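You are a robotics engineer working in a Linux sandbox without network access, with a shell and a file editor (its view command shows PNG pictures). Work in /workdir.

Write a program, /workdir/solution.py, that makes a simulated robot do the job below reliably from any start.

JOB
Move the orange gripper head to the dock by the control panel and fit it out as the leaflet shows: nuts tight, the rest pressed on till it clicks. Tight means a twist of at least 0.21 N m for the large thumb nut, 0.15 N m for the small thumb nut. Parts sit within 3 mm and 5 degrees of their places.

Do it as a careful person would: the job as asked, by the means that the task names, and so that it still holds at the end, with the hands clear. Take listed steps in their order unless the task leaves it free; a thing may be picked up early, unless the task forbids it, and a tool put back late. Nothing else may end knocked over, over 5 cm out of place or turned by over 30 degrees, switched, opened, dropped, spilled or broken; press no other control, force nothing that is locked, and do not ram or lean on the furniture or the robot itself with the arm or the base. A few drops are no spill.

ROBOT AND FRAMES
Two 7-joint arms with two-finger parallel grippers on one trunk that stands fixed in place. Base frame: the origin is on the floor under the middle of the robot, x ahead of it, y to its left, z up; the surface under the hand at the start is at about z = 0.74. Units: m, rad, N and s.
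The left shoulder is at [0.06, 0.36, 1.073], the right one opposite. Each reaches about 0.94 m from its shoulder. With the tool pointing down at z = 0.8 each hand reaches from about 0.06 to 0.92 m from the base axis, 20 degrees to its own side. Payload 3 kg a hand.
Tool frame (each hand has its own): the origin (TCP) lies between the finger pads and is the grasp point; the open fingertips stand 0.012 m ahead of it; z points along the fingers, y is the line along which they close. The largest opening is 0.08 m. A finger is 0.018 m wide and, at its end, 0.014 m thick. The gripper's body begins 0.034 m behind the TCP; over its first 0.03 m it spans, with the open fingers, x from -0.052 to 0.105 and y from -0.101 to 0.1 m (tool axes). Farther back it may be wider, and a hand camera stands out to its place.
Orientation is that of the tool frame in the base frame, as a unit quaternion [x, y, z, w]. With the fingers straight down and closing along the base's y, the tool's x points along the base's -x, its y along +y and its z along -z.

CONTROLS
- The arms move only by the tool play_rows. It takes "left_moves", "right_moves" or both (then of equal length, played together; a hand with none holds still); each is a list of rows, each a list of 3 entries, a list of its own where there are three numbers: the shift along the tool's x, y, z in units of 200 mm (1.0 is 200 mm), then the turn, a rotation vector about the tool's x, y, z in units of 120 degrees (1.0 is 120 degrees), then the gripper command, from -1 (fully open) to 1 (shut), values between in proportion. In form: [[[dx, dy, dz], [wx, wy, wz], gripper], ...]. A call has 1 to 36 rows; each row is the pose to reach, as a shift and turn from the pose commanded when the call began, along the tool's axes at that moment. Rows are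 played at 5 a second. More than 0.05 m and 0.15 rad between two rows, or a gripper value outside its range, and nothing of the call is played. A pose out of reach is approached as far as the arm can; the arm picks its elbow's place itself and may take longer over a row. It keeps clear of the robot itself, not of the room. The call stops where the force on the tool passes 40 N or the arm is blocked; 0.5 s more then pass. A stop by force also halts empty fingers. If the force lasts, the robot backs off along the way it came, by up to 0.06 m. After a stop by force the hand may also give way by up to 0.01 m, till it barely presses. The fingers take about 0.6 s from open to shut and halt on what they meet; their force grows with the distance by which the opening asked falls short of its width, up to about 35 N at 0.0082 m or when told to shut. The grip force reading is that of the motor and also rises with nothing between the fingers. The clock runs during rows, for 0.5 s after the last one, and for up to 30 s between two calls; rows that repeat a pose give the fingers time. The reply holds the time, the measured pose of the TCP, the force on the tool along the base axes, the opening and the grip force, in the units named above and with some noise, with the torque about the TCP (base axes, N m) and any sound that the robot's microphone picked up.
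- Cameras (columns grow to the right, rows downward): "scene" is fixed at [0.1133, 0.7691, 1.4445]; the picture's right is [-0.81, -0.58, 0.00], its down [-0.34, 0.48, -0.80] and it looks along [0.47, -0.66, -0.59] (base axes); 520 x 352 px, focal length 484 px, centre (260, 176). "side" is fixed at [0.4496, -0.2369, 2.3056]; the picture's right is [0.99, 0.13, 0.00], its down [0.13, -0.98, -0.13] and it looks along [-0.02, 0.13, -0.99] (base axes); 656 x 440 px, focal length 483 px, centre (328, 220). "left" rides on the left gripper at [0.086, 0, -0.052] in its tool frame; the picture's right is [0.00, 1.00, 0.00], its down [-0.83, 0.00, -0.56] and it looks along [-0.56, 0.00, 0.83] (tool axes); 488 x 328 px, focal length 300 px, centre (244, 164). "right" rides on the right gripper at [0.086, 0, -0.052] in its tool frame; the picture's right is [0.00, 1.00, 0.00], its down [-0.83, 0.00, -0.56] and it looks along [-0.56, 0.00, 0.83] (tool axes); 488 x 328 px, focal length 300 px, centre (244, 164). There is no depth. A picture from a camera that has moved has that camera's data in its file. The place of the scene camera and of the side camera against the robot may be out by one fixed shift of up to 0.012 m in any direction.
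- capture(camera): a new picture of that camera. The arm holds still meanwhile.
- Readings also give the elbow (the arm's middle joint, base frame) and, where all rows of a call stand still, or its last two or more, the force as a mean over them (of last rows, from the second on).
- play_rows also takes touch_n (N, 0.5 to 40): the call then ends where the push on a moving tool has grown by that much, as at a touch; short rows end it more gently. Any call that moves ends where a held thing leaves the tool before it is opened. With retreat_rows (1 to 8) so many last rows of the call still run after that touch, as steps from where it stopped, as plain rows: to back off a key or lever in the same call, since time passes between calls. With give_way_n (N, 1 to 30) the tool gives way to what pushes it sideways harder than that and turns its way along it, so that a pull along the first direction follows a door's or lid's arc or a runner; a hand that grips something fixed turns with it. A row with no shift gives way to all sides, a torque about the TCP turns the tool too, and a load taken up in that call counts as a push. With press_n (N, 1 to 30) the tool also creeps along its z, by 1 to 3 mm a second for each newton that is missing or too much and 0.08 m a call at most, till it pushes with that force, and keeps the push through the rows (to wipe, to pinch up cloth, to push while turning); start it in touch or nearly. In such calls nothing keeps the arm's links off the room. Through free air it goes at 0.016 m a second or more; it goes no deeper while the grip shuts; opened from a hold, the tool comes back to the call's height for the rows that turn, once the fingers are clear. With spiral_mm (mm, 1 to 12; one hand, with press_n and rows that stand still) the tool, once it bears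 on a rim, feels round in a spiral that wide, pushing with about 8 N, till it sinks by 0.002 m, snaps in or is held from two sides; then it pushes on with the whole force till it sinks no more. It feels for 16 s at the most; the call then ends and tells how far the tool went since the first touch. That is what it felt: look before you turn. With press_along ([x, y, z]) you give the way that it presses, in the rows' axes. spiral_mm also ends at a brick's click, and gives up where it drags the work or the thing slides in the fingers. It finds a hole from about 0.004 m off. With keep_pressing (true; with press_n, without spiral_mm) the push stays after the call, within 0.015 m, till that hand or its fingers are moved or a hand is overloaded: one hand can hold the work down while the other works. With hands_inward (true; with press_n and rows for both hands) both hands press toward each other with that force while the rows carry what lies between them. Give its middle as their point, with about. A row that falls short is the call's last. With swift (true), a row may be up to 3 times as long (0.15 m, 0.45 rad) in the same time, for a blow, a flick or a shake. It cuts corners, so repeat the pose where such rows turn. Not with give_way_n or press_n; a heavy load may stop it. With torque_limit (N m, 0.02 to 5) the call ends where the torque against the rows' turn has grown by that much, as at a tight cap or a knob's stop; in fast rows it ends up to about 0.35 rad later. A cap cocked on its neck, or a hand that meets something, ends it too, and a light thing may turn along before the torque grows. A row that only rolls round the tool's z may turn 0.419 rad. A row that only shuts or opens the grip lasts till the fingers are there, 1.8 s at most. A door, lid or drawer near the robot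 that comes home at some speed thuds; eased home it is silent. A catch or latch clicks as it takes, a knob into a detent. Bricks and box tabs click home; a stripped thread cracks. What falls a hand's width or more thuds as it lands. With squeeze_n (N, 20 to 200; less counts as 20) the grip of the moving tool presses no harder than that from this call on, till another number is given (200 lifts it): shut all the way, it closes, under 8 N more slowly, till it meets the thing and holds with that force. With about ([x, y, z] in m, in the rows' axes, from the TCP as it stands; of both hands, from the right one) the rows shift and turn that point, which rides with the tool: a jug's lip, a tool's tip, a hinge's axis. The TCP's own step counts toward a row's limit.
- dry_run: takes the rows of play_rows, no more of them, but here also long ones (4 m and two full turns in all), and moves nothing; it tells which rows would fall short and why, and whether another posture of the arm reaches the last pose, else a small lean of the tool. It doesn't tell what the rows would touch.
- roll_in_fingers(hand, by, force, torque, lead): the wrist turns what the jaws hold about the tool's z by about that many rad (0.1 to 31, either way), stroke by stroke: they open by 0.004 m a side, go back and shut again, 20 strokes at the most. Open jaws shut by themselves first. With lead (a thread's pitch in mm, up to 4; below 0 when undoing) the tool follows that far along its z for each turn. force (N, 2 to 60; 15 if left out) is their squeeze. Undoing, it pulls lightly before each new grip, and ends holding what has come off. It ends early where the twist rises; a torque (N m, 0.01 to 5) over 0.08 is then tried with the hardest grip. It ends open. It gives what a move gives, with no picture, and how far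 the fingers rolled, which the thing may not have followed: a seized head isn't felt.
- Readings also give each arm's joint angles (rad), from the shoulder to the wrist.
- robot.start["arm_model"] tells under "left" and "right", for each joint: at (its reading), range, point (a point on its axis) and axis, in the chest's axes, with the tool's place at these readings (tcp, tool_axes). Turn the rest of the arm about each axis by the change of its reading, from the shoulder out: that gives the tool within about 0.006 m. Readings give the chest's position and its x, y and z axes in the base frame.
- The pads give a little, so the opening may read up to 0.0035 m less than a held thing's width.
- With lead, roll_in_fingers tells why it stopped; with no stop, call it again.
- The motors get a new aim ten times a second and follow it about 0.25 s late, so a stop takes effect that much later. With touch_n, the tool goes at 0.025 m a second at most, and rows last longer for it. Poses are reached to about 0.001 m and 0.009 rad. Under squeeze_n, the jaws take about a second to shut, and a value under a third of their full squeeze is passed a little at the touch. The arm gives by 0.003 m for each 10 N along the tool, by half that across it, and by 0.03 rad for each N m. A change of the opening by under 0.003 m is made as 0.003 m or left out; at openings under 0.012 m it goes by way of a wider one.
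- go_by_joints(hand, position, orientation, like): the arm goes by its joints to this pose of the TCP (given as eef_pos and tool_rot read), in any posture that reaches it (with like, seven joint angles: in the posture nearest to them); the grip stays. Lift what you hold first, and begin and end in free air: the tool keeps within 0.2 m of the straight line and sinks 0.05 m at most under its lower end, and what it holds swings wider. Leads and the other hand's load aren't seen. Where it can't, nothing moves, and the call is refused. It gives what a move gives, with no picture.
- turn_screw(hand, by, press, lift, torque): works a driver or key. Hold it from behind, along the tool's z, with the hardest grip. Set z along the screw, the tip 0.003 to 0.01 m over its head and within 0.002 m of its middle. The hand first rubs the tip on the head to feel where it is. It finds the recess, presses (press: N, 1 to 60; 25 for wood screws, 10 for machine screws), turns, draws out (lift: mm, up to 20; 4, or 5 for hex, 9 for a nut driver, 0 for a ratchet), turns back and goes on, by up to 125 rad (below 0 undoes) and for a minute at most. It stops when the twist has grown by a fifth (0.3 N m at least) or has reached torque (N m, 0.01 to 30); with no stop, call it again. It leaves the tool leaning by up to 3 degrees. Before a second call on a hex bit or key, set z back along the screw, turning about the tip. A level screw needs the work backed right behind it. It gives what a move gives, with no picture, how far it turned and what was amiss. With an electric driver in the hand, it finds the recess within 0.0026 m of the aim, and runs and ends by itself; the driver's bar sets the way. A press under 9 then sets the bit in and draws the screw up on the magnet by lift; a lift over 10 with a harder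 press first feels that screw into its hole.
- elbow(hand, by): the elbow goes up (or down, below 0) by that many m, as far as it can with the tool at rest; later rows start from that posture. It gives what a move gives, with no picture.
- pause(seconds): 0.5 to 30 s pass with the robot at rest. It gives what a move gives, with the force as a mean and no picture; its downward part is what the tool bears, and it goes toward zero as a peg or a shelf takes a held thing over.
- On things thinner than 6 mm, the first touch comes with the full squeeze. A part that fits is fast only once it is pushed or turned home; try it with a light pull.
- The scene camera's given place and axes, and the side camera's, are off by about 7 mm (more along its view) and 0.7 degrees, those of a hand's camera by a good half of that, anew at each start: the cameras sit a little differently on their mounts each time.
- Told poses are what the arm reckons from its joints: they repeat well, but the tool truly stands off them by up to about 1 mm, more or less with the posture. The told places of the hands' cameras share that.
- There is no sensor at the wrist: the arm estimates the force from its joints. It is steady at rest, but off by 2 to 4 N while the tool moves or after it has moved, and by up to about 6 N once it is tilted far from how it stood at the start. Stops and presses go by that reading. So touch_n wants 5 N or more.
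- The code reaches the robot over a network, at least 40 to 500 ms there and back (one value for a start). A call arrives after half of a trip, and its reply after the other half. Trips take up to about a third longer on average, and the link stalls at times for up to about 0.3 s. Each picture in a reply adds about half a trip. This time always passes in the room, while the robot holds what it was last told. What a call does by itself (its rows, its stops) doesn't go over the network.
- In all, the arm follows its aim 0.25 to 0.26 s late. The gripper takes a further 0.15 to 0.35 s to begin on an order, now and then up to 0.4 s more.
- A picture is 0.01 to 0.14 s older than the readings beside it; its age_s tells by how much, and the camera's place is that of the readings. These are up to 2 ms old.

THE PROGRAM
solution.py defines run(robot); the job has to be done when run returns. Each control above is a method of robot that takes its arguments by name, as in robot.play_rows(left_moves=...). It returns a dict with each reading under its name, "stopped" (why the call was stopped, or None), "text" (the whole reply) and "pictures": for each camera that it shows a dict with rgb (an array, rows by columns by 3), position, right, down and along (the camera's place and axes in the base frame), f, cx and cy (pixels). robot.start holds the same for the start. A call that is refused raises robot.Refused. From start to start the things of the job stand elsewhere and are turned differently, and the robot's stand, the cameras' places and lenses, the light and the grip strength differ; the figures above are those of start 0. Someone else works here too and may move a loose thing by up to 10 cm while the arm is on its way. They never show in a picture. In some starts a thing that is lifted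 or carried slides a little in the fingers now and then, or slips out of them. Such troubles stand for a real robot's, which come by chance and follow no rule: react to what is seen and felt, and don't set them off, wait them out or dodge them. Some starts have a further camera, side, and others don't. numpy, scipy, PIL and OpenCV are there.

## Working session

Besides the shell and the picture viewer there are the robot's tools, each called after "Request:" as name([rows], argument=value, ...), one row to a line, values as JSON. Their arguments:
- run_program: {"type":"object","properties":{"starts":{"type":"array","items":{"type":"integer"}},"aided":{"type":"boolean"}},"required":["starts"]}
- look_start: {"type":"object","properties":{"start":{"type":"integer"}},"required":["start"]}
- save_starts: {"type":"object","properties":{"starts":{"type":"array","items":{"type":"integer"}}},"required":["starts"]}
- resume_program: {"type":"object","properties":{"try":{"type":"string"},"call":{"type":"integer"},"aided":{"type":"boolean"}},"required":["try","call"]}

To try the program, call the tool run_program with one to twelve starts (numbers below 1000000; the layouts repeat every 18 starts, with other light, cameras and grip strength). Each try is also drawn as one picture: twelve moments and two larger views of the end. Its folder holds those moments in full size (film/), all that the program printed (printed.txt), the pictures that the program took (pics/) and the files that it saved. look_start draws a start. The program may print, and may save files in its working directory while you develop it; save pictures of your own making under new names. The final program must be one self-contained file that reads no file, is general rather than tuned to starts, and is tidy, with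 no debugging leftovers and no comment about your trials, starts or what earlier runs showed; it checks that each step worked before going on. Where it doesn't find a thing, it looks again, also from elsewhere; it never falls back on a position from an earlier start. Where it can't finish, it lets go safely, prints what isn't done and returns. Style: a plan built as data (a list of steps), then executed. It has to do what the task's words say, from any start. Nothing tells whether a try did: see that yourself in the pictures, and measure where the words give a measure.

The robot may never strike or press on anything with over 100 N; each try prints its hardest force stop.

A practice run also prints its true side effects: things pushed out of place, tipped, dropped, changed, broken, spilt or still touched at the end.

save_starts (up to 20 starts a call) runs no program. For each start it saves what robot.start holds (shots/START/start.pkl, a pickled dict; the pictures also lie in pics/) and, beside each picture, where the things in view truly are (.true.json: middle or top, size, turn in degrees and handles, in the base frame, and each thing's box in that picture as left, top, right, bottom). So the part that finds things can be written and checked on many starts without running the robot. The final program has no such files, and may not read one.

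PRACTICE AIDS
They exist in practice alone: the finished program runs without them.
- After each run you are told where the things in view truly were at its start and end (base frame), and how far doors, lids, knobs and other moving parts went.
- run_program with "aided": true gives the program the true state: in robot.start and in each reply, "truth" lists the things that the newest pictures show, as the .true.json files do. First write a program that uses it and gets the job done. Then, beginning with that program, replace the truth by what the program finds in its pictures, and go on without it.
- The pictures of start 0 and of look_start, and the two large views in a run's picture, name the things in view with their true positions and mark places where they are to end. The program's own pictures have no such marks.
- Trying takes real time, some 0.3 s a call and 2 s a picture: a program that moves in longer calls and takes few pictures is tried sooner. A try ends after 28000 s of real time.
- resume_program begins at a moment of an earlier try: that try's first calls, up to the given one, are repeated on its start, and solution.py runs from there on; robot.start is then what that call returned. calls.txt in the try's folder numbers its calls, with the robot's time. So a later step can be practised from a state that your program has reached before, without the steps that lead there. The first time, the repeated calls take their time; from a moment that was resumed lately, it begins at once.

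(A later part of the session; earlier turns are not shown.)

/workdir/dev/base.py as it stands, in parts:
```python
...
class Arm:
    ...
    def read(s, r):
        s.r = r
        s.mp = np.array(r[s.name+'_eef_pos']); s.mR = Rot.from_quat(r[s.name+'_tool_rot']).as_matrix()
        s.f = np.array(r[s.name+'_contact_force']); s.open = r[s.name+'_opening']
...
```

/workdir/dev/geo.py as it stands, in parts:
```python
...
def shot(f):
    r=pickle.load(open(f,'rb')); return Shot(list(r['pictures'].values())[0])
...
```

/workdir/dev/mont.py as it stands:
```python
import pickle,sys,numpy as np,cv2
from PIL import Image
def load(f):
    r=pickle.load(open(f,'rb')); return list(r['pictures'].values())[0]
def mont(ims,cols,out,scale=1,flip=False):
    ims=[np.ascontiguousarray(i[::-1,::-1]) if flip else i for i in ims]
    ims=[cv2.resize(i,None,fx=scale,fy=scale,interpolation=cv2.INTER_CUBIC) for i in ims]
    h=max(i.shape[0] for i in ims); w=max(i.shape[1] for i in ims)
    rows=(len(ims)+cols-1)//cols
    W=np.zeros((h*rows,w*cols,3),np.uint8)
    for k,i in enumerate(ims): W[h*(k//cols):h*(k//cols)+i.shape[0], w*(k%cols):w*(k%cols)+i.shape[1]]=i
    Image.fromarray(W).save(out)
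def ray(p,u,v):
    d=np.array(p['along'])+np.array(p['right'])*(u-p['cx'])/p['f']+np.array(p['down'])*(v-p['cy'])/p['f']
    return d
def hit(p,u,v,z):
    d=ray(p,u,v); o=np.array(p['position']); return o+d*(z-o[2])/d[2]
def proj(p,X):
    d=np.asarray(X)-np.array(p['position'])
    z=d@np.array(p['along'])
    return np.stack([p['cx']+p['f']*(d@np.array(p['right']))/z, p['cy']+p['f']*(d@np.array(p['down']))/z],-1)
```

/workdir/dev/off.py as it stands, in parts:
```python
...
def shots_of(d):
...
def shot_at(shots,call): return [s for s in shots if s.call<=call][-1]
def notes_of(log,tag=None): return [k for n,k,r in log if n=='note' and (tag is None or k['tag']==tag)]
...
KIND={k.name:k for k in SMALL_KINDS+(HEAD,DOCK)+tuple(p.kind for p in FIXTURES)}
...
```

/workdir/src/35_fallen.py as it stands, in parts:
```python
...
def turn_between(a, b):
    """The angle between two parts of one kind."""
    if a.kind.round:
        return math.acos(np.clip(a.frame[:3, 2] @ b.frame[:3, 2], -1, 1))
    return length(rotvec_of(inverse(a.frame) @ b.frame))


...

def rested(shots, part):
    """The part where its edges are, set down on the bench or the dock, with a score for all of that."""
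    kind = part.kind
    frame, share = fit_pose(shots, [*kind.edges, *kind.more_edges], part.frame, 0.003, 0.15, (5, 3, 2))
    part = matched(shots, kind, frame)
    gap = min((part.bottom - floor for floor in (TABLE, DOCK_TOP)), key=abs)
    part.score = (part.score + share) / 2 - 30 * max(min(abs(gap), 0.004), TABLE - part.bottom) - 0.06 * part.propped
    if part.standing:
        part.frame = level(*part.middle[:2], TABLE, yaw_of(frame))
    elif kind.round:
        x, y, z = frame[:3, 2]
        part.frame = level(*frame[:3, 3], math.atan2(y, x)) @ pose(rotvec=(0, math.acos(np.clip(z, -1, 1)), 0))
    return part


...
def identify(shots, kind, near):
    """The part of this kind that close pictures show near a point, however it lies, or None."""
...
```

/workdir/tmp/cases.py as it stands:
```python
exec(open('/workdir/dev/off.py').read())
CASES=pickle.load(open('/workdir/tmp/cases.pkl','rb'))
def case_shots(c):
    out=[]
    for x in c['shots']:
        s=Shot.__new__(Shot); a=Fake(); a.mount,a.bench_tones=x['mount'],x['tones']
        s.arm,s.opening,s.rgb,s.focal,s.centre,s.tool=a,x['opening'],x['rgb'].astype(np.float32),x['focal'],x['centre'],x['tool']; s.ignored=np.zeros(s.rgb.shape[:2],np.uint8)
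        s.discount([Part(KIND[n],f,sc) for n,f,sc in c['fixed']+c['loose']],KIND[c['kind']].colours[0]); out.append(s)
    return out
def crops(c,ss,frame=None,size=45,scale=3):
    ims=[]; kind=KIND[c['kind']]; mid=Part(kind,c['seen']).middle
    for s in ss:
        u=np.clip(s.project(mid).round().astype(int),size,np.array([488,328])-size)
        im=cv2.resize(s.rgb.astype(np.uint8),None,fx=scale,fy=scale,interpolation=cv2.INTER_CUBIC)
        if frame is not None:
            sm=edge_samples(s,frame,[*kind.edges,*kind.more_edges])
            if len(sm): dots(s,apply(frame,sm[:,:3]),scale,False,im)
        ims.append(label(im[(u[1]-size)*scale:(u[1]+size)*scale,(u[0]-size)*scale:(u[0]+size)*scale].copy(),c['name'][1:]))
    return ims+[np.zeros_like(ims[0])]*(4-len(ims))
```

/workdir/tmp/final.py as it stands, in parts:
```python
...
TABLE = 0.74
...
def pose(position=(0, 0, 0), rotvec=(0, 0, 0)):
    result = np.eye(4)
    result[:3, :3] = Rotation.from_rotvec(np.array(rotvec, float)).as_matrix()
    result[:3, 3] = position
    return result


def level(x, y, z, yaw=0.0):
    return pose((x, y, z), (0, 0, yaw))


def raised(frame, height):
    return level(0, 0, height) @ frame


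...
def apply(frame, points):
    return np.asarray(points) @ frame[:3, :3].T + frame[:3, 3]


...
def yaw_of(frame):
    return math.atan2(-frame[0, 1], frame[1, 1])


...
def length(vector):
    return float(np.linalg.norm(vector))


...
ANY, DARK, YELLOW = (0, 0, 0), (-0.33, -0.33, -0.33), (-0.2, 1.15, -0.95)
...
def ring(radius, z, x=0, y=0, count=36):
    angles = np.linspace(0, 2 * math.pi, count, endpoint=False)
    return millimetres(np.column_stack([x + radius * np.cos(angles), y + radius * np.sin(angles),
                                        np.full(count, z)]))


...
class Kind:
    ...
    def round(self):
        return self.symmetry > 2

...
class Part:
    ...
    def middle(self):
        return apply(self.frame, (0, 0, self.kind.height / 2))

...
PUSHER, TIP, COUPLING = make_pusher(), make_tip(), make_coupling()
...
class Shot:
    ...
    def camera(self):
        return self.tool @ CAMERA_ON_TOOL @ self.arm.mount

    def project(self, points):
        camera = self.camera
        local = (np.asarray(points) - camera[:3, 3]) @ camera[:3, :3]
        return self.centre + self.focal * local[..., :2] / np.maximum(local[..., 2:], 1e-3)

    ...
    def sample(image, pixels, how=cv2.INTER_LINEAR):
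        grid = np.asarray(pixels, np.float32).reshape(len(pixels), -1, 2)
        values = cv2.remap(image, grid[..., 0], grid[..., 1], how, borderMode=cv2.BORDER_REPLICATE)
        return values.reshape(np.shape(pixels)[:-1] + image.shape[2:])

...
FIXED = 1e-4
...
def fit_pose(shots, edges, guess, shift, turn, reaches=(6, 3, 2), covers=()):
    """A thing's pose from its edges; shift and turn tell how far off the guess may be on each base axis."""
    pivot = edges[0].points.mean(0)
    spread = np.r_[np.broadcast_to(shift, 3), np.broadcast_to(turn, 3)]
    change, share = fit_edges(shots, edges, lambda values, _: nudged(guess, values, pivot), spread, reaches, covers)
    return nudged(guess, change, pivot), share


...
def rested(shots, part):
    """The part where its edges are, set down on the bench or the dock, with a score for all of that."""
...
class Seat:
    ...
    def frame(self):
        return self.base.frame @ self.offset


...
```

```bash
cd /workdir && cat > tmp/k3.py <<'EOF'
exec(open('/workdir/tmp/cases.py').read())
def hol(shot,frame,z):
    d=shot.camera[:3,3]-apply(frame,(0,0,z/1000)); facing=d@frame[:3,2]/length(d)*(1 if z else -1)
    if facing<0.3: return None
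    hole,rim=(shot.sample(shot.raw_tones,shot.project(apply(frame,ring(r,z))))[:,2] for r in (2,5.7))
    return round(float(np.percentile(rim,25)-np.median(hole)),2)
for c in CASES:
    if KIND[c['kind']] is TIP and c['seen'] is not None:
        f=c['seen']; ss=case_shots(c)
        a=rested(ss,Part(TIP,f)); b=rested(ss,Part(TIP,f@pose(TIP.centre,(math.pi,0,0))@pose(-TIP.centre)))
        print(c['name'][9:],round(f[2,2],1),*[f"| {p.score:.2f} F {[h for s in ss if (h:=hol(s,p.frame,0)) is not None]} T {[h for s in ss if (h:=hol(s,p.frame,34)) is not None]}" for p in (a,b)])
EOF
python3 tmp/k3.py
```

```text
72:143 0.0 | 0.83 F [] T [0.08, 0.08] | 0.79 F [0.04, 0.06] T []
72:152 0.0 | 0.95 F [-0.13] T [0.37, 0.43] | 0.94 F [0.69, 0.6] T [-0.0]
72:177 -1.0 | 0.94 F [1.12, 1.23, 1.4, 1.26] T [] | 0.89 F [] T [1.11, 1.22, 1.36, 1.25]
72:203 0.0 | 0.94 F [0.58] T [-0.09] | 0.93 F [-0.33] T [0.41]
72:230 1.0 | 0.91 F [] T [-0.05, -0.15, -0.09, -0.04] | 0.85 F [-0.27, -0.47, -0.31, -0.14] T []
73:142 0.0 | 0.93 F [0.92] T [0.04] | 0.92 F [-0.05] T [0.47]
73:156 0.0 | 0.91 F [0.62] T [-0.18, -0.08] | 0.86 F [-0.17, -0.11] T [0.52]
73:170 -0.0 | 0.82 F [0.72] T [] | 0.77 F [] T [0.74]
73:179 -0.0 | 0.92 F [0.85] T [0.09] | 0.91 F [-0.01] T [0.74]
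73:206 1.0 | 0.89 F [] T [0.0, -0.09, -0.07, -0.06] | 0.83 F [-0.12, -0.18, -0.19, -0.29] T []
76:173 0.0 | 0.91 F [] T [-0.13, 0.08, -0.02] | 0.85 F [-0.48, 0.11, -0.23] T []
76:182 0.0 | 0.92 F [0.72] T [0.04] | 0.90 F [-0.06] T [0.52]
76:207 -0.0 | 0.92 F [0.62] T [0.0] | 0.88 F [-0.1] T [0.57]
76:231 1.0 | 0.86 F [] T [-0.08, -0.05, -0.06, -0.03] | 0.80 F [-0.48, -0.49, -0.3, -0.18] T []
78:144 -0.0 | 0.78 F [] T [0.15, 0.15] | 0.74 F [0.1, 0.16] T []
78:153 0.0 | 0.94 F [0.49, 0.64] T [0.0] | 0.93 F [-0.15] T [1.02, 0.3]
83:614 1.0 | 0.86 F [] T [-0.05, -0.18, 0.02, 0.02] | 0.79 F [-0.32, -0.46, -0.06, -0.07] T []
97:609 1.0 | 0.76 F [] T [-0.03, -0.0, 0.01, -0.01] | 0.70 F [-0.02, -0.07, -0.1, -0.1] T []
206:626 -0.0 | 0.89 F [0.72, 0.53] T [] | 0.87 F [] T [0.17, 0.36]
206:716 -0.0 | 0.93 F [0.32] T [-0.07] | 0.88 F [-0.18] T [0.19]
206:749 1.0 | 0.92 F [] T [-0.11, -0.06, -0.09, -0.1] | 0.86 F [-0.34, -0.27, -0.41, -0.48] T []
209:621 1.0 | 0.92 F [] T [0.05, -0.04, -0.04, -0.09] | 0.86 F [-0.06, -0.04, -0.33, -0.72] T []
308:650 -1.0 | 0.80 F [-0.06, -0.16, -0.8, -0.51] T [] | 0.80 F [] T [-0.09, -0.17, -0.62, -0.33]
308:678 -1.0 | 0.78 F [-0.11, -0.43, -0.8, -0.63] T [] | 0.76 F [] T [-0.11, -0.43, -0.75, -0.48]
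308:749 -0.0 | 0.92 F [0.64, 0.46] T [-0.2] | 0.91 F [-0.33] T [0.06, 0.67]
308:765 0.0 | 0.91 F [] T [-0.04, 0.0] | 0.88 F [-0.11, -0.05] T []
308:809 -0.0 | 0.93 F [] T [-0.01] | 0.89 F [-0.08] T []
308:837 1.0 | 0.88 F [] T [-0.23, -0.34, -0.05, -0.05] | 0.82 F [-0.7, -0.67, -0.02, -0.05] T []
308:857 1.0 | 0.80 F [] T [-0.12, -0.15, -0.16, -0.01] | 0.73 F [-0.68, -0.54, -0.17, -0.05] T []
308:910 -0.0 | 0.87 F [0.35] T [-0.09] | 0.86 F [-0.21] T [0.09]
308:940 -1.0 | 0.82 F [-0.15, -0.26, -0.89, -0.72] T [] | 0.81 F [] T [-0.2, -0.28, -0.73, -0.5]
308:967 -0.0 | 0.92 F [0.53, 0.56] T [] | 0.91 F [-0.45] T [0.24, 0.58]
308:993 -0.0 | 0.95 F [0.51] T [-0.06] | 0.86 F [-0.32] T [0.36]
308:1020 -1.0 | 0.86 F [-0.12, -0.41, -0.86, -0.62] T [] | 0.84 F [] T [-0.12, -0.42, -0.79, -0.43]
308:1045 0.0 | 0.85 F [0.53] T [-0.04] | 0.80 F [-0.13] T [0.09]
308:1067 -1.0 | 0.87 F [-0.12, -0.34, -0.85, -0.44] T [] | 0.84 F [] T [-0.13, -0.38, -0.84, -0.39]
308:1094 0.0 | 0.88 F [0.66] T [0.05] | 0.85 F [-0.16] T [0.24]
308:1139 0.0 | 0.90 F [0.42] T [0.05] | 0.89 F [-0.12] T [0.22]
308:1171 -1.0 | 0.88 F [-0.15, -0.31, -0.84, -0.62] T [] | 0.87 F [] T [-0.11, -0.31, -0.65, -0.46]
308:1198 0.0 | 0.86 F [-0.14, -0.32] T [-0.04] | 0.86 F [0.2] T [-0.07, -0.51]
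308:1222 0.0 | 0.87 F [0.25] T [-0.01] | 0.81 F [-0.04] T [0.16]
308:1254 0.0 | 0.90 F [0.34] T [-0.09, -0.45] | 0.89 F [-0.22, -0.48] T [0.08]
308:1280 -1.0 | 0.88 F [-0.13, -0.26, -0.81, -0.57] T [] | 0.86 F [] T [-0.11, -0.22, -0.76, -0.48]
308:1305 -0.0 | 0.91 F [0.31] T [] | 0.86 F [] T [0.02]
308:1337 -1.0 | 0.87 F [-0.14, -0.31, -0.82, -0.61] T [] | 0.86 F [] T [-0.11, -0.32, -0.64, -0.41]
308:1363 0.0 | 0.90 F [0.3] T [-0.11, -0.59] | 0.90 F [-0.19, -0.61] T [-0.2]
308:1387 -1.0 | 0.82 F [-0.13, -0.28, -0.84, -0.5] T [] | 0.80 F [] T [-0.1, -0.27, -0.73, -0.39]
308:1415 0.0 | 0.93 F [0.42] T [-0.12, -0.51] | 0.89 F [-0.29, -0.57] T [0.25]
308:1441 -1.0 | 0.82 F [-0.12, -0.37, -0.89, -0.33] T [] | 0.78 F [] T [-0.1, -0.37, -0.86, -0.33]
308:1465 0.0 | 0.90 F [0.3] T [-0.11, -0.54] | 0.81 F [-0.26, -0.6] T [-0.06]
308:1492 -1.0 | 0.82 F [-0.13, -0.36, -0.84, -0.55] T [] | 0.78 F [] T [-0.12, -0.33, -0.76, -0.46]
308:1519 0.0 | 0.93 F [0.6] T [0.0, -0.45] | 0.92 F [-0.14, -0.61] T [0.25]
308:1542 -1.0 | 0.82 F [-0.2, -0.27, -0.75, -0.38] T [] | 0.80 F [] T [-0.14, -0.24, -0.61, -0.29]
308:1568 0.0 | 0.94 F [0.33] T [-0.07, -0.48] | 0.90 F [-0.24, -0.54] T [0.16]
308:1594 -1.0 | 0.84 F [-0.15, -0.42, -0.92, -0.64] T [] | 0.81 F [] T [-0.12, -0.45, -0.82, -0.48]
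308:1621 -0.0 | 0.92 F [0.58] T [0.01] | 0.89 F [-0.28] T [0.06]
308:1650 -1.0 | 0.91 F [-0.11, -0.23, -0.68, -0.71] T [] | 0.89 F [] T [-0.1, -0.21, -0.41, -0.58]
308:1674 -0.0 | 0.89 F [0.4] T [-0.11] | 0.86 F [-0.29] T [0.2]
308:1706 1.0 | 0.85 F [] T [-0.11, -0.33, -0.64, -0.44] | 0.86 F [-0.14, -0.36, -0.9, -0.68] T []
309:732 0.0 | 0.84 F [0.51] T [0.13, -0.07] | 0.82 F [0.12, -0.27] T [0.01]
310:640 0.0 | 0.92 F [0.64, 0.88] T [0.07] | 0.91 F [-0.06] T [0.41, 0.42]
310:711 1.0 | 0.91 F [] T [-0.01, -0.05, 0.0, -0.06] | 0.85 F [-0.33, -0.35, -0.11, -0.49] T []
```

```bash
cd /workdir && cp -r src tmp/src_v6 && python3 - <<'EOF'
p='/workdir/src/35_fallen.py'
s=open(p).read()
s=s.replace('''def rested(shots, part):
''','''def hollowness(shots, tip):
    """Above zero if the pictures that show the tip's foot show its dark bore, and below zero if they do not."""
    contrasts = []
    for shot in shots:
        line = shot.camera[:3, 3] - tip.frame[:3, 3]
        if line @ tip.frame[:3, 2] < -0.3 * length(line):
            bore, rim = (shot.sample(shot.raw_tones, shot.project(apply(tip.frame, ring(radius, 0))))[:, 2]
                         for radius in (2, 5.7))
            contrasts.append(np.percentile(rim, 25) - np.median(bore) - 0.2)
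    return np.clip(np.mean(contrasts or [0]), -0.2, 0.2)


def rested(shots, part):
''')
s=s.replace('''    if part.standing:
        part.frame = level(*part.middle[:2], TABLE, yaw_of(frame))
''','''    if kind is TIP:
        part.score += hollowness(shots, part) / 2
    if part.standing:
        part.frame = level(*part.middle[:2], TABLE, yaw_of(frame))
''')
open(p,'w').write(s)
EOF
cat > tmp/k4.py <<'EOF'
exec(open('/workdir/tmp/cases.py').read())
T=[c for c in CASES if KIND[c['kind']] is TIP]
for c in T[int(sys.argv[1])::2]:
    ss=case_shots(c); p=identify(ss,TIP,np.array(c['near']))
    o=None if c['seen'] is None else Part(TIP,c['seen'])
    other=p and rested(ss,Part(TIP,p.frame@pose(TIP.centre,(math.pi,0,0))@pose(-TIP.centre))).score
    print(c['name'],o and round(o.frame[2,2],1),'->',p and (round(float(p.frame[2,2]),1),round(float(p.score),2),round(float(other),2)), 'TURNED' if o and p and turn_between(o,p)>0.3 else '',flush=True)
EOF
(python3 tmp/k4.py 0 > tmp/k4_0.txt & python3 tmp/k4.py 1 > tmp/k4_1.txt; wait); sort -V tmp/k4_?.txt; cat tmp/h3.py; cat tmp/h4.py
```

```text
017_start72:143 0.0 -> (0.0, 0.83, 0.71) 
017_start72:152 0.0 -> (-0.0, 1.04, 0.84) TURNED
017_start72:177 -1.0 -> (-1.0, 1.04, 0.89) 
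017_start72:203 0.0 -> (0.0, 1.04, 0.83) 
017_start72:230 1.0 -> (1.0, 0.91, 0.75) 
017_start73:142 0.0 -> (0.0, 1.04, 0.83) 
017_start73:156 0.0 -> (0.0, 1.01, 0.76) 
017_start73:170 -0.0 -> (0.0, 0.92, 0.77) 
017_start73:179 -0.0 -> (-0.0, 1.02, 0.81) 
017_start73:206 1.0 -> (1.0, 0.89, 0.73) 
017_start76:173 0.0 -> (0.0, 0.92, 0.76) 
017_start76:182 0.0 -> (0.0, 1.02, 0.8) 
017_start76:207 -0.0 -> (-0.0, 1.03, 0.78) 
017_start76:231 1.0 -> (1.0, 0.88, 0.7) 
017_start78:144 -0.0 -> (-0.0, 0.81, 0.7) 
017_start78:153 0.0 -> (0.0, 1.04, 0.83) 
017_start78:170 None -> None 
017_start78:203 None -> None 
017_start78:238 None -> None 
017_start78:256 None -> None 
018_start83:614 1.0 -> (1.0, 0.87, 0.68) 
020_start97:609 1.0 -> (1.0, 0.76, 0.6) 
022_start206:626 -0.0 -> (-0.0, 1.01, 0.88) 
022_start206:716 -0.0 -> (-0.0, 1.01, 0.78) 
022_start206:749 1.0 -> (1.0, 0.93, 0.76) 
022_start209:621 1.0 -> (1.0, 0.92, 0.76) 
023_start308:650 -1.0 -> (1.0, 0.81, 0.7) TURNED
023_start308:678 -1.0 -> (1.0, 0.76, 0.68) TURNED
023_start308:749 -0.0 -> (-0.0, 1.02, 0.81) 
023_start308:765 0.0 -> (0.0, 0.91, 0.78) 
023_start308:809 -0.0 -> (-0.0, 0.93, 0.79) 
023_start308:837 1.0 -> (1.0, 0.92, 0.72) 
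023_start308:857 1.0 -> (1.0, 0.81, 0.63) 
023_start308:910 -0.0 -> (-0.1, 0.97, 0.75) 
023_start308:940 -1.0 -> (1.0, 0.83, 0.71) TURNED
023_start308:967 -0.0 -> (-0.0, 1.03, 0.81) 
023_start308:993 -0.0 -> (-0.0, 1.05, 0.76) 
023_start308:1020 -1.0 -> (1.0, 0.85, 0.75) TURNED
023_start308:1045 0.0 -> (0.0, 0.96, 0.7) 
023_start308:1067 -1.0 -> (1.0, 0.85, 0.76) TURNED
023_start308:1094 0.0 -> (0.0, 1.0, 0.75) 
023_start308:1122 None -> None 
023_start308:1139 0.0 -> (0.0, 1.0, 0.79) 
023_start308:1171 -1.0 -> (1.0, 0.88, 0.78) TURNED
023_start308:1198 0.0 -> (0.0, 0.87, 0.76) TURNED
023_start308:1222 0.0 -> (0.0, 0.9, 0.76) 
023_start308:1254 0.0 -> (0.0, 1.0, 0.78) 
023_start308:1280 -1.0 -> (1.0, 0.87, 0.78) TURNED
023_start308:1305 -0.0 -> (-0.0, 0.97, 0.86) 
023_start308:1337 -1.0 -> (1.0, 0.87, 0.78) TURNED
023_start308:1363 0.0 -> (0.0, 0.98, 0.78) 
023_start308:1387 -1.0 -> (1.0, 0.82, 0.73) TURNED
023_start308:1415 0.0 -> (0.0, 1.03, 0.79) 
023_start308:1441 -1.0 -> (1.0, 0.78, 0.72) TURNED
023_start308:1465 0.0 -> (0.0, 1.0, 0.71) 
023_start308:1492 -1.0 -> (1.0, 0.81, 0.72) TURNED
023_start308:1519 0.0 -> (0.0, 1.03, 0.82) 
023_start308:1542 -1.0 -> (1.0, 0.8, 0.71) TURNED
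023_start308:1568 0.0 -> (0.0, 1.02, 0.81) 
023_start308:1594 -1.0 -> (1.0, 0.82, 0.73) TURNED
023_start308:1621 -0.0 -> (-0.0, 1.02, 0.79) 
023_start308:1650 -1.0 -> (1.0, 0.9, 0.81) TURNED
023_start308:1674 -0.0 -> (-0.0, 1.0, 0.76) 
023_start308:1706 1.0 -> (1.0, 0.88, 0.76) 
023_start309:713 None -> None 
023_start309:732 0.0 -> (0.0, 0.96, 0.72) 
023_start310:640 0.0 -> (0.0, 1.03, 0.81) 
023_start310:711 1.0 -> (1.0, 0.91, 0.75) 
exec(open('/workdir/dev/off.py').read())
ims=[]
for a in sys.argv[1:]:
    run,st,call=map(int,a.split(':'))
    arms,shots,log=shots_of(rundir(run,st)); s=shot_at(shots,call)
    k=[k for k in notes_of(log,'in hand') if k['call']==call][0]; kind=KIND[k['kind']]; f=k['seen']
    sm=edge_samples(s,f,kind.edges); px,found=seek_edges(s,f,sm,2)
    miss=((s.project(apply(f,sm[:,:3]))-px)*sm[:,3:5]).sum(1); ok=found&(abs(miss)<1.2)
    print(a,len(sm),found.sum(),ok.sum(),np.round(miss[found],1))
    im=cv2.resize(s.rgb.astype(np.uint8),None,fx=4,fy=4,interpolation=cv2.INTER_CUBIC)
    dots(s,apply(f,sm[ok,:3]),4,False,im); dots(s,apply(f,sm[~ok,:3]),4,False,im,(255,0,0))
    ims.append(label(im[860:1312,720:1240].copy(),a))
mont(ims,3,'/workdir/tmp/a.png')
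exec(open('/workdir/dev/off.py').read())
TINTS=[YELLOW,(0,0.9,-0.9),(-0.2,1.15,-0.95),(-0.35,1.35,-1.0),(-0.5,1.4,-0.9)]
rows=[]
for d in sorted(glob.glob('/workdir/runs/02[012]_*'))[int(sys.argv[1])::2]:
    arms,shots,log=shots_of(d); ns=notes_of(log)
    rb=Fake(); rb.start=log[0][2]; job=Job(rb)
    for i,k in enumerate(ns):
        if k['tag'] not in('hover','close','in hand','seated') or KIND[k['kind']].colours[0]!='yellow': continue
        s=shot_at(shots,k['call']); kind=KIND[k['kind']]
        es=[e for e in kind.edges if e.tint in TINTS]
        out=[]
        for t in TINTS:
            for e in es: e.tint=t
            if k['tag']=='in hand':
                load=Part(kind,s.tool@k['held'])
                fits=[job.refit([s],Part(kind,raised(load.frame,-sl)),(0.0007,0.0007,0.003),(0.01,0.01,FIXED)) for sl in(0,0.004,0.008)]
                f=max(fits,key=lambda fit: fit.score-10*length(fit.middle-load.middle)); ref=load
            elif k['tag']=='seated':
                ref=Part(kind,k['was']); f=job.refit([s],ref,(0.002,0.002,0.0005),(0.005,0.005,FIXED))
            else:
                ref=Part(kind,k['was']); f=job.track(s,ref,0.003)
            out.append((f.score,1e3*length(f.middle-ref.middle)))
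        rows.append((d[14:],k['call'],k['tag'],kind.name,np.array(out)))
    del shots,log
pickle.dump(rows,open(f'/workdir/tmp/h4_{sys.argv[1]}.pkl','wb'))
```

```bash
cd /workdir && grep -n "in hand" runs/023_start302/notes.txt | grep small; python3 tmp/h3.py 23:302:428 23:302:445 23:302:465 | cut -c1-200; for d in runs/023_*; do echo $d $(grep "in hand" $d/notes.txt | grep "small" | grep -o "share=[0-9.]*" | cut -c7-10 | tr '\n' ' '); done
```

```text
10:62 t=102 in hand: kind=small thumb nut change=[0.0005, 0.0001, 0.0] share=1.000 held=[-0.2 -0.0 19.2 y-89.8 t0.1] seen=[531.0 -129.8 785.1 y0.0 t0.2]
101:428 t=932 in hand: kind=small thumb nut change=[-0.0002, 0.0001, -0.0034] share=0.111 held=[-0.1 -0.0 18.4 y60.1 t0.4] seen=[579.8 100.7 851.3 y30.2 t0.2]
103:431 t=936 in hand: kind=small thumb nut change=[0.0003, 0.0006, -0.0002] share=1.000 held=[-0.1 -0.0 18.4 y60.1 t0.4] seen=[450.6 190.3 784.9 y45.1 t0.3]
110:445 t=957 in hand: kind=small thumb nut change=[0.0004, 0.0004, 0.0003] share=0.391 held=[0.2 -0.0 19.2 y90.0 t0.4] seen=[580.7 99.5 855.9 y0.5 t0.2]
112:448 t=961 in hand: kind=small thumb nut change=[0.0003, 0.0008, 0.0002] share=0.917 held=[0.2 -0.0 19.2 y90.0 t0.4] seen=[450.8 191.4 785.0 y14.8 t0.1]
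119:465 t=984 in hand: kind=small thumb nut change=[-0.0002, 0.0, -0.0083] share=0.167 held=[0.1 -0.0 18.3 y90.0 t0.2] seen=[579.8 100.6 848.1 y0.6 t0.5]
121:468 t=988 in hand: kind=small thumb nut change=[0.0002, 0.0002, 0.0004] share=0.765 held=[0.1 -0.0 18.3 y90.0 t0.2] seen=[450.3 190.3 785.2 y15.0 t0.2]
128:483 t=1009 in hand: kind=small thumb nut change=[0.0004, 0.0005, -0.0] share=0.619 held=[0.3 -0.0 18.5 y90.2 t0.3] seen=[580.2 100.1 856.2 y-0.0 t0.2]
145:572 t=1199 in hand: kind=small thumb nut change=[0.0005, 0.0005, -0.0001] share=0.964 held=[0.3 0.0 19.4 y59.9 t0.2] seen=[581.6 -15.4 855.2 y30.5 t0.3]
23:302:428 35 9 5 [-1.1  0.6  0.5 -0.2  1.6  0.  -2.1 -2.  -1.4]
23:302:445 23 14 10 [ 0.1 -0.5 -0.5  0.1 -0.5 -0.1 -0.2 -1.1 -1.2 -1.3 -1.  -1.8 -1.4 -1.9]
23:302:465 36 7 6 [ 1.8  0.2 -0.1 -0.2 -0.2 -0.1 -0.4]
runs/023_start300 0.64 0.96
runs/023_start301 0.90 0.70 0.96
runs/023_start302 1.00 0.11 1.00 0.39 0.91 0.16 0.76 0.61 0.96
runs/023_start303 0.95 1.00
runs/023_start304 0.82 0.90
runs/023_start305 1.00 1.00
runs/023_start306 0.86 0.73
runs/023_start307 0.60 0.60
runs/023_start308 0.96 0.84
runs/023_start309 0.94 1.00
runs/023_start310 0.64 0.85 0.64
runs/023_start311 0.81 0.83
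```

View /workdir/tmp/a.png

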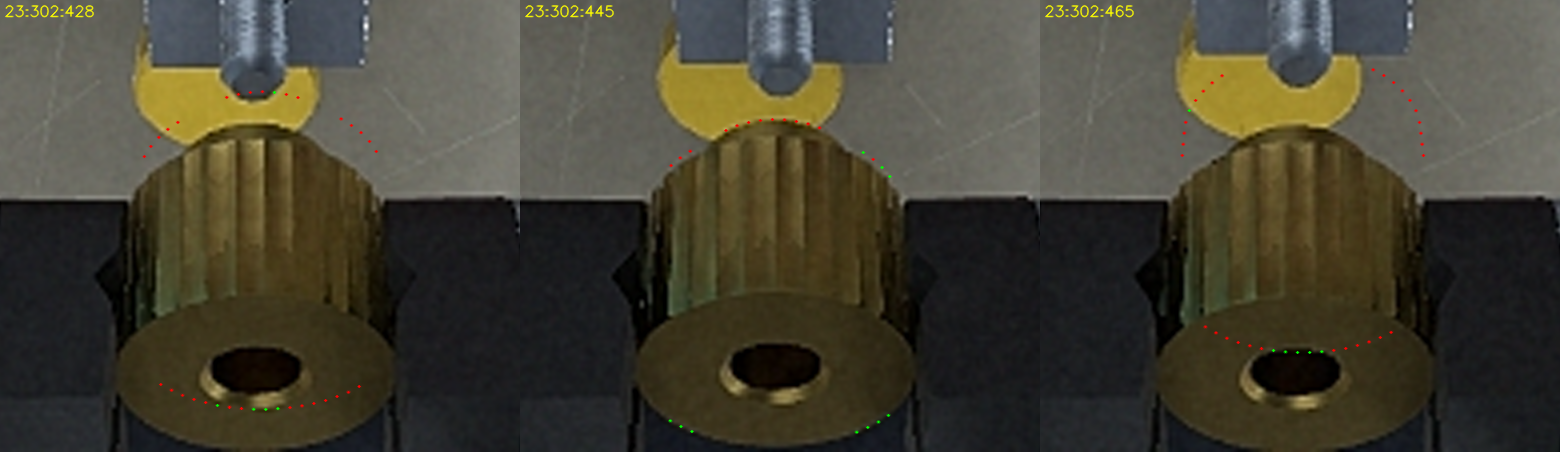

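```bash
cd /workdir && cat > tmp/k5.py <<'EOF'
exec(open('/workdir/dev/off.py').read())
rows=[]
for d in sorted(glob.glob('/workdir/runs/02[0123]_*'))[int(sys.argv[1])::2]:
    arms,shots,log=shots_of(d); ns=notes_of(log,'in hand')
    for k in ns:
        s=shot_at(shots,k['call']); kind=KIND[k['kind']]
        load=Part(kind,s.tool@k['held'])
        turn = (0.01, 0.01, FIXED) if load.kind.round else (0.03, 0.03, 0.02)
        anyed=[replace(e,tint=ANY) for e in load.edges]
        var=[load.edges,anyed,anyed+list(kind.more_edges if kind.round and load.upright else ())]
        out=[]
        for es in var:
            fits=[Part(kind,*fit_pose([s],es,raised(load.frame,-sl),(0.0007,0.0007,0.003),turn,(8,4,2,2))) for sl in(0,0.004,0.008)]
            f=max(fits,key=lambda fit: fit.score-10*length(fit.middle-load.middle))
            out.append((f.score,*(1e3*(f.middle-load.middle)@s.tool[:3,:3])))
        rows.append((d[14:],k['call'],kind.name,load.upright,np.array(out)))
    del shots,log
pickle.dump(rows,open(f'/workdir/tmp/k5_{sys.argv[1]}.pkl','wb'))
EOF
(python3 tmp/k5.py 0 & python3 tmp/k5.py 1; wait); cat > tmp/k6.py <<'EOF'
import pickle,numpy as np
np.set_printoptions(precision=2,suppress=True,linewidth=200)
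R=sum((pickle.load(open(f'/workdir/tmp/k5_{i}.pkl','rb')) for i in(0,1)),[])
for kind in sorted({r[2] for r in R}):
    A=np.array([r[4] for r in R if r[2]==kind and r[3]])
    print(kind,len(A))
    for v in range(3):
        a=A[:,v]; print('  ',v,'share',np.percentile(a[:,0],[0,2,10,50]),'med',np.median(a[:,1:],0),'p90',np.percentile(abs(a[:,1:]-np.median(a[:,1:],0)),90,axis=0),'max',abs(a[:,1:]).max(0))
for r in R:
    a=r[4]
    if a[:,0].min()<0.45 or abs(a[0,1:]-a[1,1:]).max()>0.8: print(r[:4],*a)
EOF
python3 tmp/k6.py
```

```text
black finger tip 186
   0 share [0.56 0.64 0.77 1.  ] med [-0.25  0.03 -0.14] p90 [0.73 0.74 1.25] max [10.1   1.17  6.33]
   1 share [0.6  0.75 0.87 1.  ] med [-0.07  0.02 -0.25] p90 [0.7  0.74 1.16] max [10.1   1.14  6.33]
   2 share [0.6  0.75 0.87 1.  ] med [-0.07  0.02 -0.25] p90 [0.7  0.74 1.16] max [10.1   1.14  6.33]
blue air coupling 90
   0 share [0.64 0.7  0.83 0.96] med [ 0.42 -0.05 -0.34] p90 [0.64 0.62 1.35] max [1.42 0.98 2.05]
   1 share [0.65 0.67 0.78 0.95] med [ 0.3  -0.03 -0.01] p90 [0.61 0.63 1.23] max [1.32 0.84 1.67]
   2 share [0.65 0.67 0.78 0.95] med [ 0.3  -0.03 -0.01] p90 [0.61 0.63 1.23] max [1.32 0.84 1.67]
gripper finger 104
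   0 share [0.74 0.82 0.85 0.94] med [-0.   -0.04 -0.07] p90 [0.93 0.59 0.97] max [1.63 0.84 3.95]
   1 share [0.74 0.82 0.86 0.94] med [ 0.   -0.04 -0.07] p90 [0.92 0.61 0.98] max [1.63 0.85 3.95]
   2 share [0.74 0.82 0.86 0.94] med [ 0.   -0.04 -0.07] p90 [0.92 0.61 0.98] max [1.63 0.85 3.95]
large thumb nut 83
   0 share [0.88 0.9  0.95 1.  ] med [-0.1  -0.02 -0.08] p90 [0.79 0.65 0.93] max [1.45 0.96 3.84]
   1 share [0.84 0.88 0.94 0.98] med [ 0.11  0.02 -0.06] p90 [0.86 0.65 0.96] max [1.44 1.   3.95]
   2 share [0.61 0.63 0.69 0.76] med [-0.16  0.02  0.27] p90 [0.83 0.64 1.04] max [1.33 0.97 4.05]
orange gripper head 41
   0 share [0.74 0.8  0.84 0.86] med [-0.02 -0.05  0.01] p90 [0.44 0.65 0.59] max [0.93 0.9  8.65]
   1 share [0.71 0.77 0.8  0.84] med [ 0.03 -0.07  0.01] p90 [0.48 0.64 0.45] max [0.95 0.91 8.61]
   2 share [0.71 0.77 0.8  0.84] med [ 0.03 -0.07  0.01] p90 [0.48 0.64 0.45] max [0.95 0.91 8.61]
small thumb nut 102
   0 share [0.16 0.32 0.61 0.84] med [-0.41 -0.03  0.08] p90 [0.46 0.59 0.87] max [1.49 1.23 8.61]
   1 share [0.45 0.47 0.67 0.86] med [-0.33 -0.01  0.04] p90 [0.52 0.59 1.01] max [1.26 1.2  5.98]
   2 share [0.46 0.49 0.6  0.71] med [-0.26 -0.04  0.18] p90 [0.49 0.47 0.77] max [1.25 1.2  3.27]
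yellow part pusher 46
   0 share [0.54 0.63 0.73 0.86] med [-0.33  0.03  0.2 ] p90 [0.85 0.64 1.03] max [1.29 0.97 1.97]
   1 share [0.8  0.86 0.88 0.95] med [ 0.14  0.02 -0.26] p90 [0.75 0.62 1.1 ] max [1.44 1.03 1.68]
   2 share [0.8  0.86 0.88 0.95] med [ 0.14  0.02 -0.26] p90 [0.75 0.62 1.1 ] max [1.44 1.03 1.68]
('020_start94', 590, 'blue air coupling', np.True_) [ 0.89  0.78 -0.29 -0.6 ] [ 0.82 -0.01 -0.09  0.51] [ 0.82 -0.01 -0.09  0.51]
('021_start123', 82, 'large thumb nut', np.True_) [ 0.93  0.07 -0.36 -0.07] [ 1.   -0.52 -0.32  0.76] [ 0.65 -0.59 -0.27  0.88]
('021_start123', 670, 'blue air coupling', np.True_) [ 1.    1.05 -0.14 -0.68] [ 0.88 -0.11 -0.07  1.21] [ 0.88 -0.11 -0.07  1.21]
('021_start123', 690, 'blue air coupling', np.True_) [0.9  0.46 0.03 0.32] [ 0.71  0.   -0.1   1.4 ] [ 0.71  0.   -0.1   1.4 ]
('022_start210', 740, 'yellow part pusher', np.True_) [ 0.9  -0.68 -0.46  0.54] [ 0.95  0.25 -0.48 -0.37] [ 0.95  0.25 -0.48 -0.37]
('022_start212', 505, 'small thumb nut', np.True_) [ 0.83 -0.22  0.51  0.66] [ 0.54  0.26  0.17 -0.99] [ 0.74 -0.08  0.49  0.64]
('022_start220', 700, 'blue air coupling', np.True_) [ 0.98  0.72 -0.21 -1.1 ] [0.79 0.21 0.02 0.02] [0.79 0.21 0.02 0.02]
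('022_start220', 721, 'blue air coupling', np.True_) [ 0.98  1.42 -0.04 -1.8 ] [ 0.84  0.12 -0.06  0.14] [ 0.84  0.12 -0.06  0.14]
('023_start300', 706, 'blue air coupling', np.True_) [ 0.95  0.43  0.23 -1.12] [ 0.97  0.04  0.19 -0.05] [ 0.97  0.04  0.19 -0.05]
('023_start302', 240, 'large thumb nut', np.False_) [ 1.   -0.54 -0.27  0.49] [ 1.    1.49 -0.37 -1.27] [ 1.    1.49 -0.37 -1.27]
('023_start302', 428, 'small thumb nut', np.True_) [0.19 0.13 0.4  8.61] [ 1.   -0.38 -0.46  0.24] [ 0.64 -0.55 -0.29  0.47]
('023_start302', 445, 'small thumb nut', np.True_) [ 0.32 -0.41 -0.38 -0.26] [ 0.91 -0.55 -0.44 -0.27] [ 0.63 -0.62 -0.43 -0.16]
('023_start302', 465, 'small thumb nut', np.True_) [0.16 0.02 0.24 8.27] [ 0.82 -0.33 -0.62 -0.08] [ 0.56 -0.79 -0.29  0.44]
('023_start302', 736, 'black finger tip', np.True_) [ 0.94 -0.51 -0.42 -0.59] [ 0.84  0.18 -0.17 -1.4 ] [ 0.84  0.18 -0.17 -1.4 ]
('023_start302', 754, 'blue air coupling', np.True_) [ 1.    1.32  0.24 -0.75] [0.95 0.11 0.37 1.07] [0.95 0.11 0.37 1.07]
('023_start306', 720, 'blue air coupling', np.True_) [ 0.95  0.6  -0.9  -0.29] [ 0.79 -0.05 -0.62  0.55] [ 0.79 -0.05 -0.62  0.55]
('023_start308', 891, 'black finger tip', np.False_) [0. 0. 0. 0.] [ 0.   -0.06 -0.08 -2.12] [ 0.   -0.06 -0.08 -2.12]
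('023_start308', 1032, 'black finger tip', np.False_) [0.88 0.49 0.69 1.33] [ 0.73 -0.35  0.8  -0.05] [ 0.73 -0.35  0.8  -0.05]
('023_start308', 1350, 'black finger tip', np.False_) [0.8  0.5  0.74 1.36] [ 0.73 -0.41  0.9  -0.06] [ 0.73 -0.41  0.9  -0.06]
('023_start308', 1452, 'black finger tip', np.False_) [0.69 0.44 0.64 1.49] [ 0.73 -0.44  0.92  0.07] [ 0.73 -0.44  0.92  0.07]
('023_start308', 1504, 'black finger tip', np.False_) [ 1.   -0.33  0.82 -0.04] [ 0.7  -0.42  0.01 -0.79] [ 0.7  -0.42  0.01 -0.79]
('023_start308', 1608, 'black finger tip', np.False_) [ 0.83 -3.23  0.73  0.05] [ 0.89 -5.65  0.6   2.23] [ 0.89 -5.65  0.6   2.23]
('023_start308', 1661, 'black finger tip', np.False_) [ 0.74 -8.4   0.39  4.64] [ 0.8  -5.04  0.75  1.55] [ 0.8  -5.04  0.75  1.55]
('023_start310', 94, 'large thumb nut', np.True_) [ 0.91 -1.15  0.21 -0.25] [ 0.84  0.41  0.2  -1.76] [ 0.7  -1.33  0.35  0.18]
('020_start103', 338, 'small thumb nut', np.True_) [ 0.94 -0.58 -0.81  0.29] [ 0.47  0.39 -0.46 -1.3 ] [ 0.65 -0.36 -0.46  0.16]
('020_start90', 415, 'small thumb nut', np.True_) [ 0.96 -0.16 -0.11  0.75] [0.45 0.21 0.21 5.98] [ 0.82 -0.19  0.01  0.81]
('020_start93', 578, 'blue air coupling', np.True_) [ 0.73  0.15 -0.27  0.67] [ 0.98  1.2  -0.37 -0.63] [ 0.98  1.2  -0.37 -0.63]
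('020_start97', 442, 'small thumb nut', np.True_) [ 0.7  -0.37 -0.02 -0.33] [ 0.57  0.13  0.29 -1.78] [ 0.67 -0.26  0.41 -0.2 ]
('021_start109', 651, 'yellow part pusher', np.True_) [ 0.65 -0.51 -0.61  0.35] [ 0.94  0.67 -0.48 -0.8 ] [ 0.94  0.67 -0.48 -0.8 ]
('021_start114', 80, 'orange gripper head', np.True_) [ 0.74 -0.13 -0.41 -0.88] [ 0.71  0.11 -0.33  0.09] [ 0.71  0.11 -0.33  0.09]
('022_start207', 558, 'yellow part pusher', np.True_) [ 0.54  0.52 -0.23 -0.41] [ 0.94  1.44  0.03 -1.27] [ 0.94  1.44  0.03 -1.27]
('022_start207', 694, 'blue air coupling', np.False_) [ 0.85 -1.23  0.16 -0.39] [ 0.79 -2.41  0.22  0.84] [ 0.79 -2.41  0.22  0.84]
('022_start207', 721, 'blue air coupling', np.False_) [ 1.   -4.12  0.04  2.12] [ 0.84 -5.    0.09  2.82] [ 0.84 -5.    0.09  2.82]
('022_start207', 747, 'blue air coupling', np.False_) [0.84 0.69 0.84 0.16] [ 0.83 -1.5   0.95  1.93] [ 0.83 -1.5   0.95  1.93]
('022_start207', 774, 'blue air coupling', np.False_) [ 0.9  -0.14 -0.37 -0.15] [0.73 0.61 0.12 1.01] [0.73 0.61 0.12 1.01]
('022_start207', 801, 'blue air coupling', np.True_) [ 1.    1.42 -0.22 -1.29] [ 0.84  0.84 -0.38 -0.38] [ 0.84  0.84 -0.38 -0.38]
('022_start209', 694, 'blue air coupling', np.True_) [ 1.    0.84 -0.03 -1.85] [ 0.97 -0.2   0.   -0.13] [ 0.97 -0.2   0.   -0.13]
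('022_start211', 381, 'small thumb nut', np.True_) [ 0.96 -0.54 -0.03  0.29] [ 0.48  0.15 -0.66 -1.66] [ 0.77 -0.41 -0.07  0.28]
('022_start214', 647, 'black finger tip', np.True_) [ 0.86 -0.66 -0.02  1.02] [ 0.94  0.25 -0.17  0.13] [ 0.94  0.25 -0.17  0.13]
('022_start219', 710, 'blue air coupling', np.True_) [ 0.94  0.83 -0.29 -1.46] [ 0.95 -0.2  -0.44  0.2 ] [ 0.95 -0.2  -0.44  0.2 ]
('022_start223', 756, 'blue air coupling', np.True_) [ 0.88  0.83  0.03 -0.33] [ 0.8  -0.18  0.04  1.01] [ 0.8  -0.18  0.04  1.01]
('023_start303', 642, 'black finger tip', np.True_) [ 1.   -0.44 -0.03  1.33] [ 1.    0.5  -0.21  0.42] [ 1.    0.5  -0.21  0.42]
('023_start305', 687, 'blue air coupling', np.True_) [0.91 0.1  0.05 0.29] [ 1.    1.32 -0.01 -1.24] [ 1.    1.32 -0.01 -1.24]
('023_start305', 704, 'blue air coupling', np.True_) [ 1.    0.77  0.05 -1.29] [ 1.   -0.14  0.03  0.38] [ 1.   -0.14  0.03  0.38]
```

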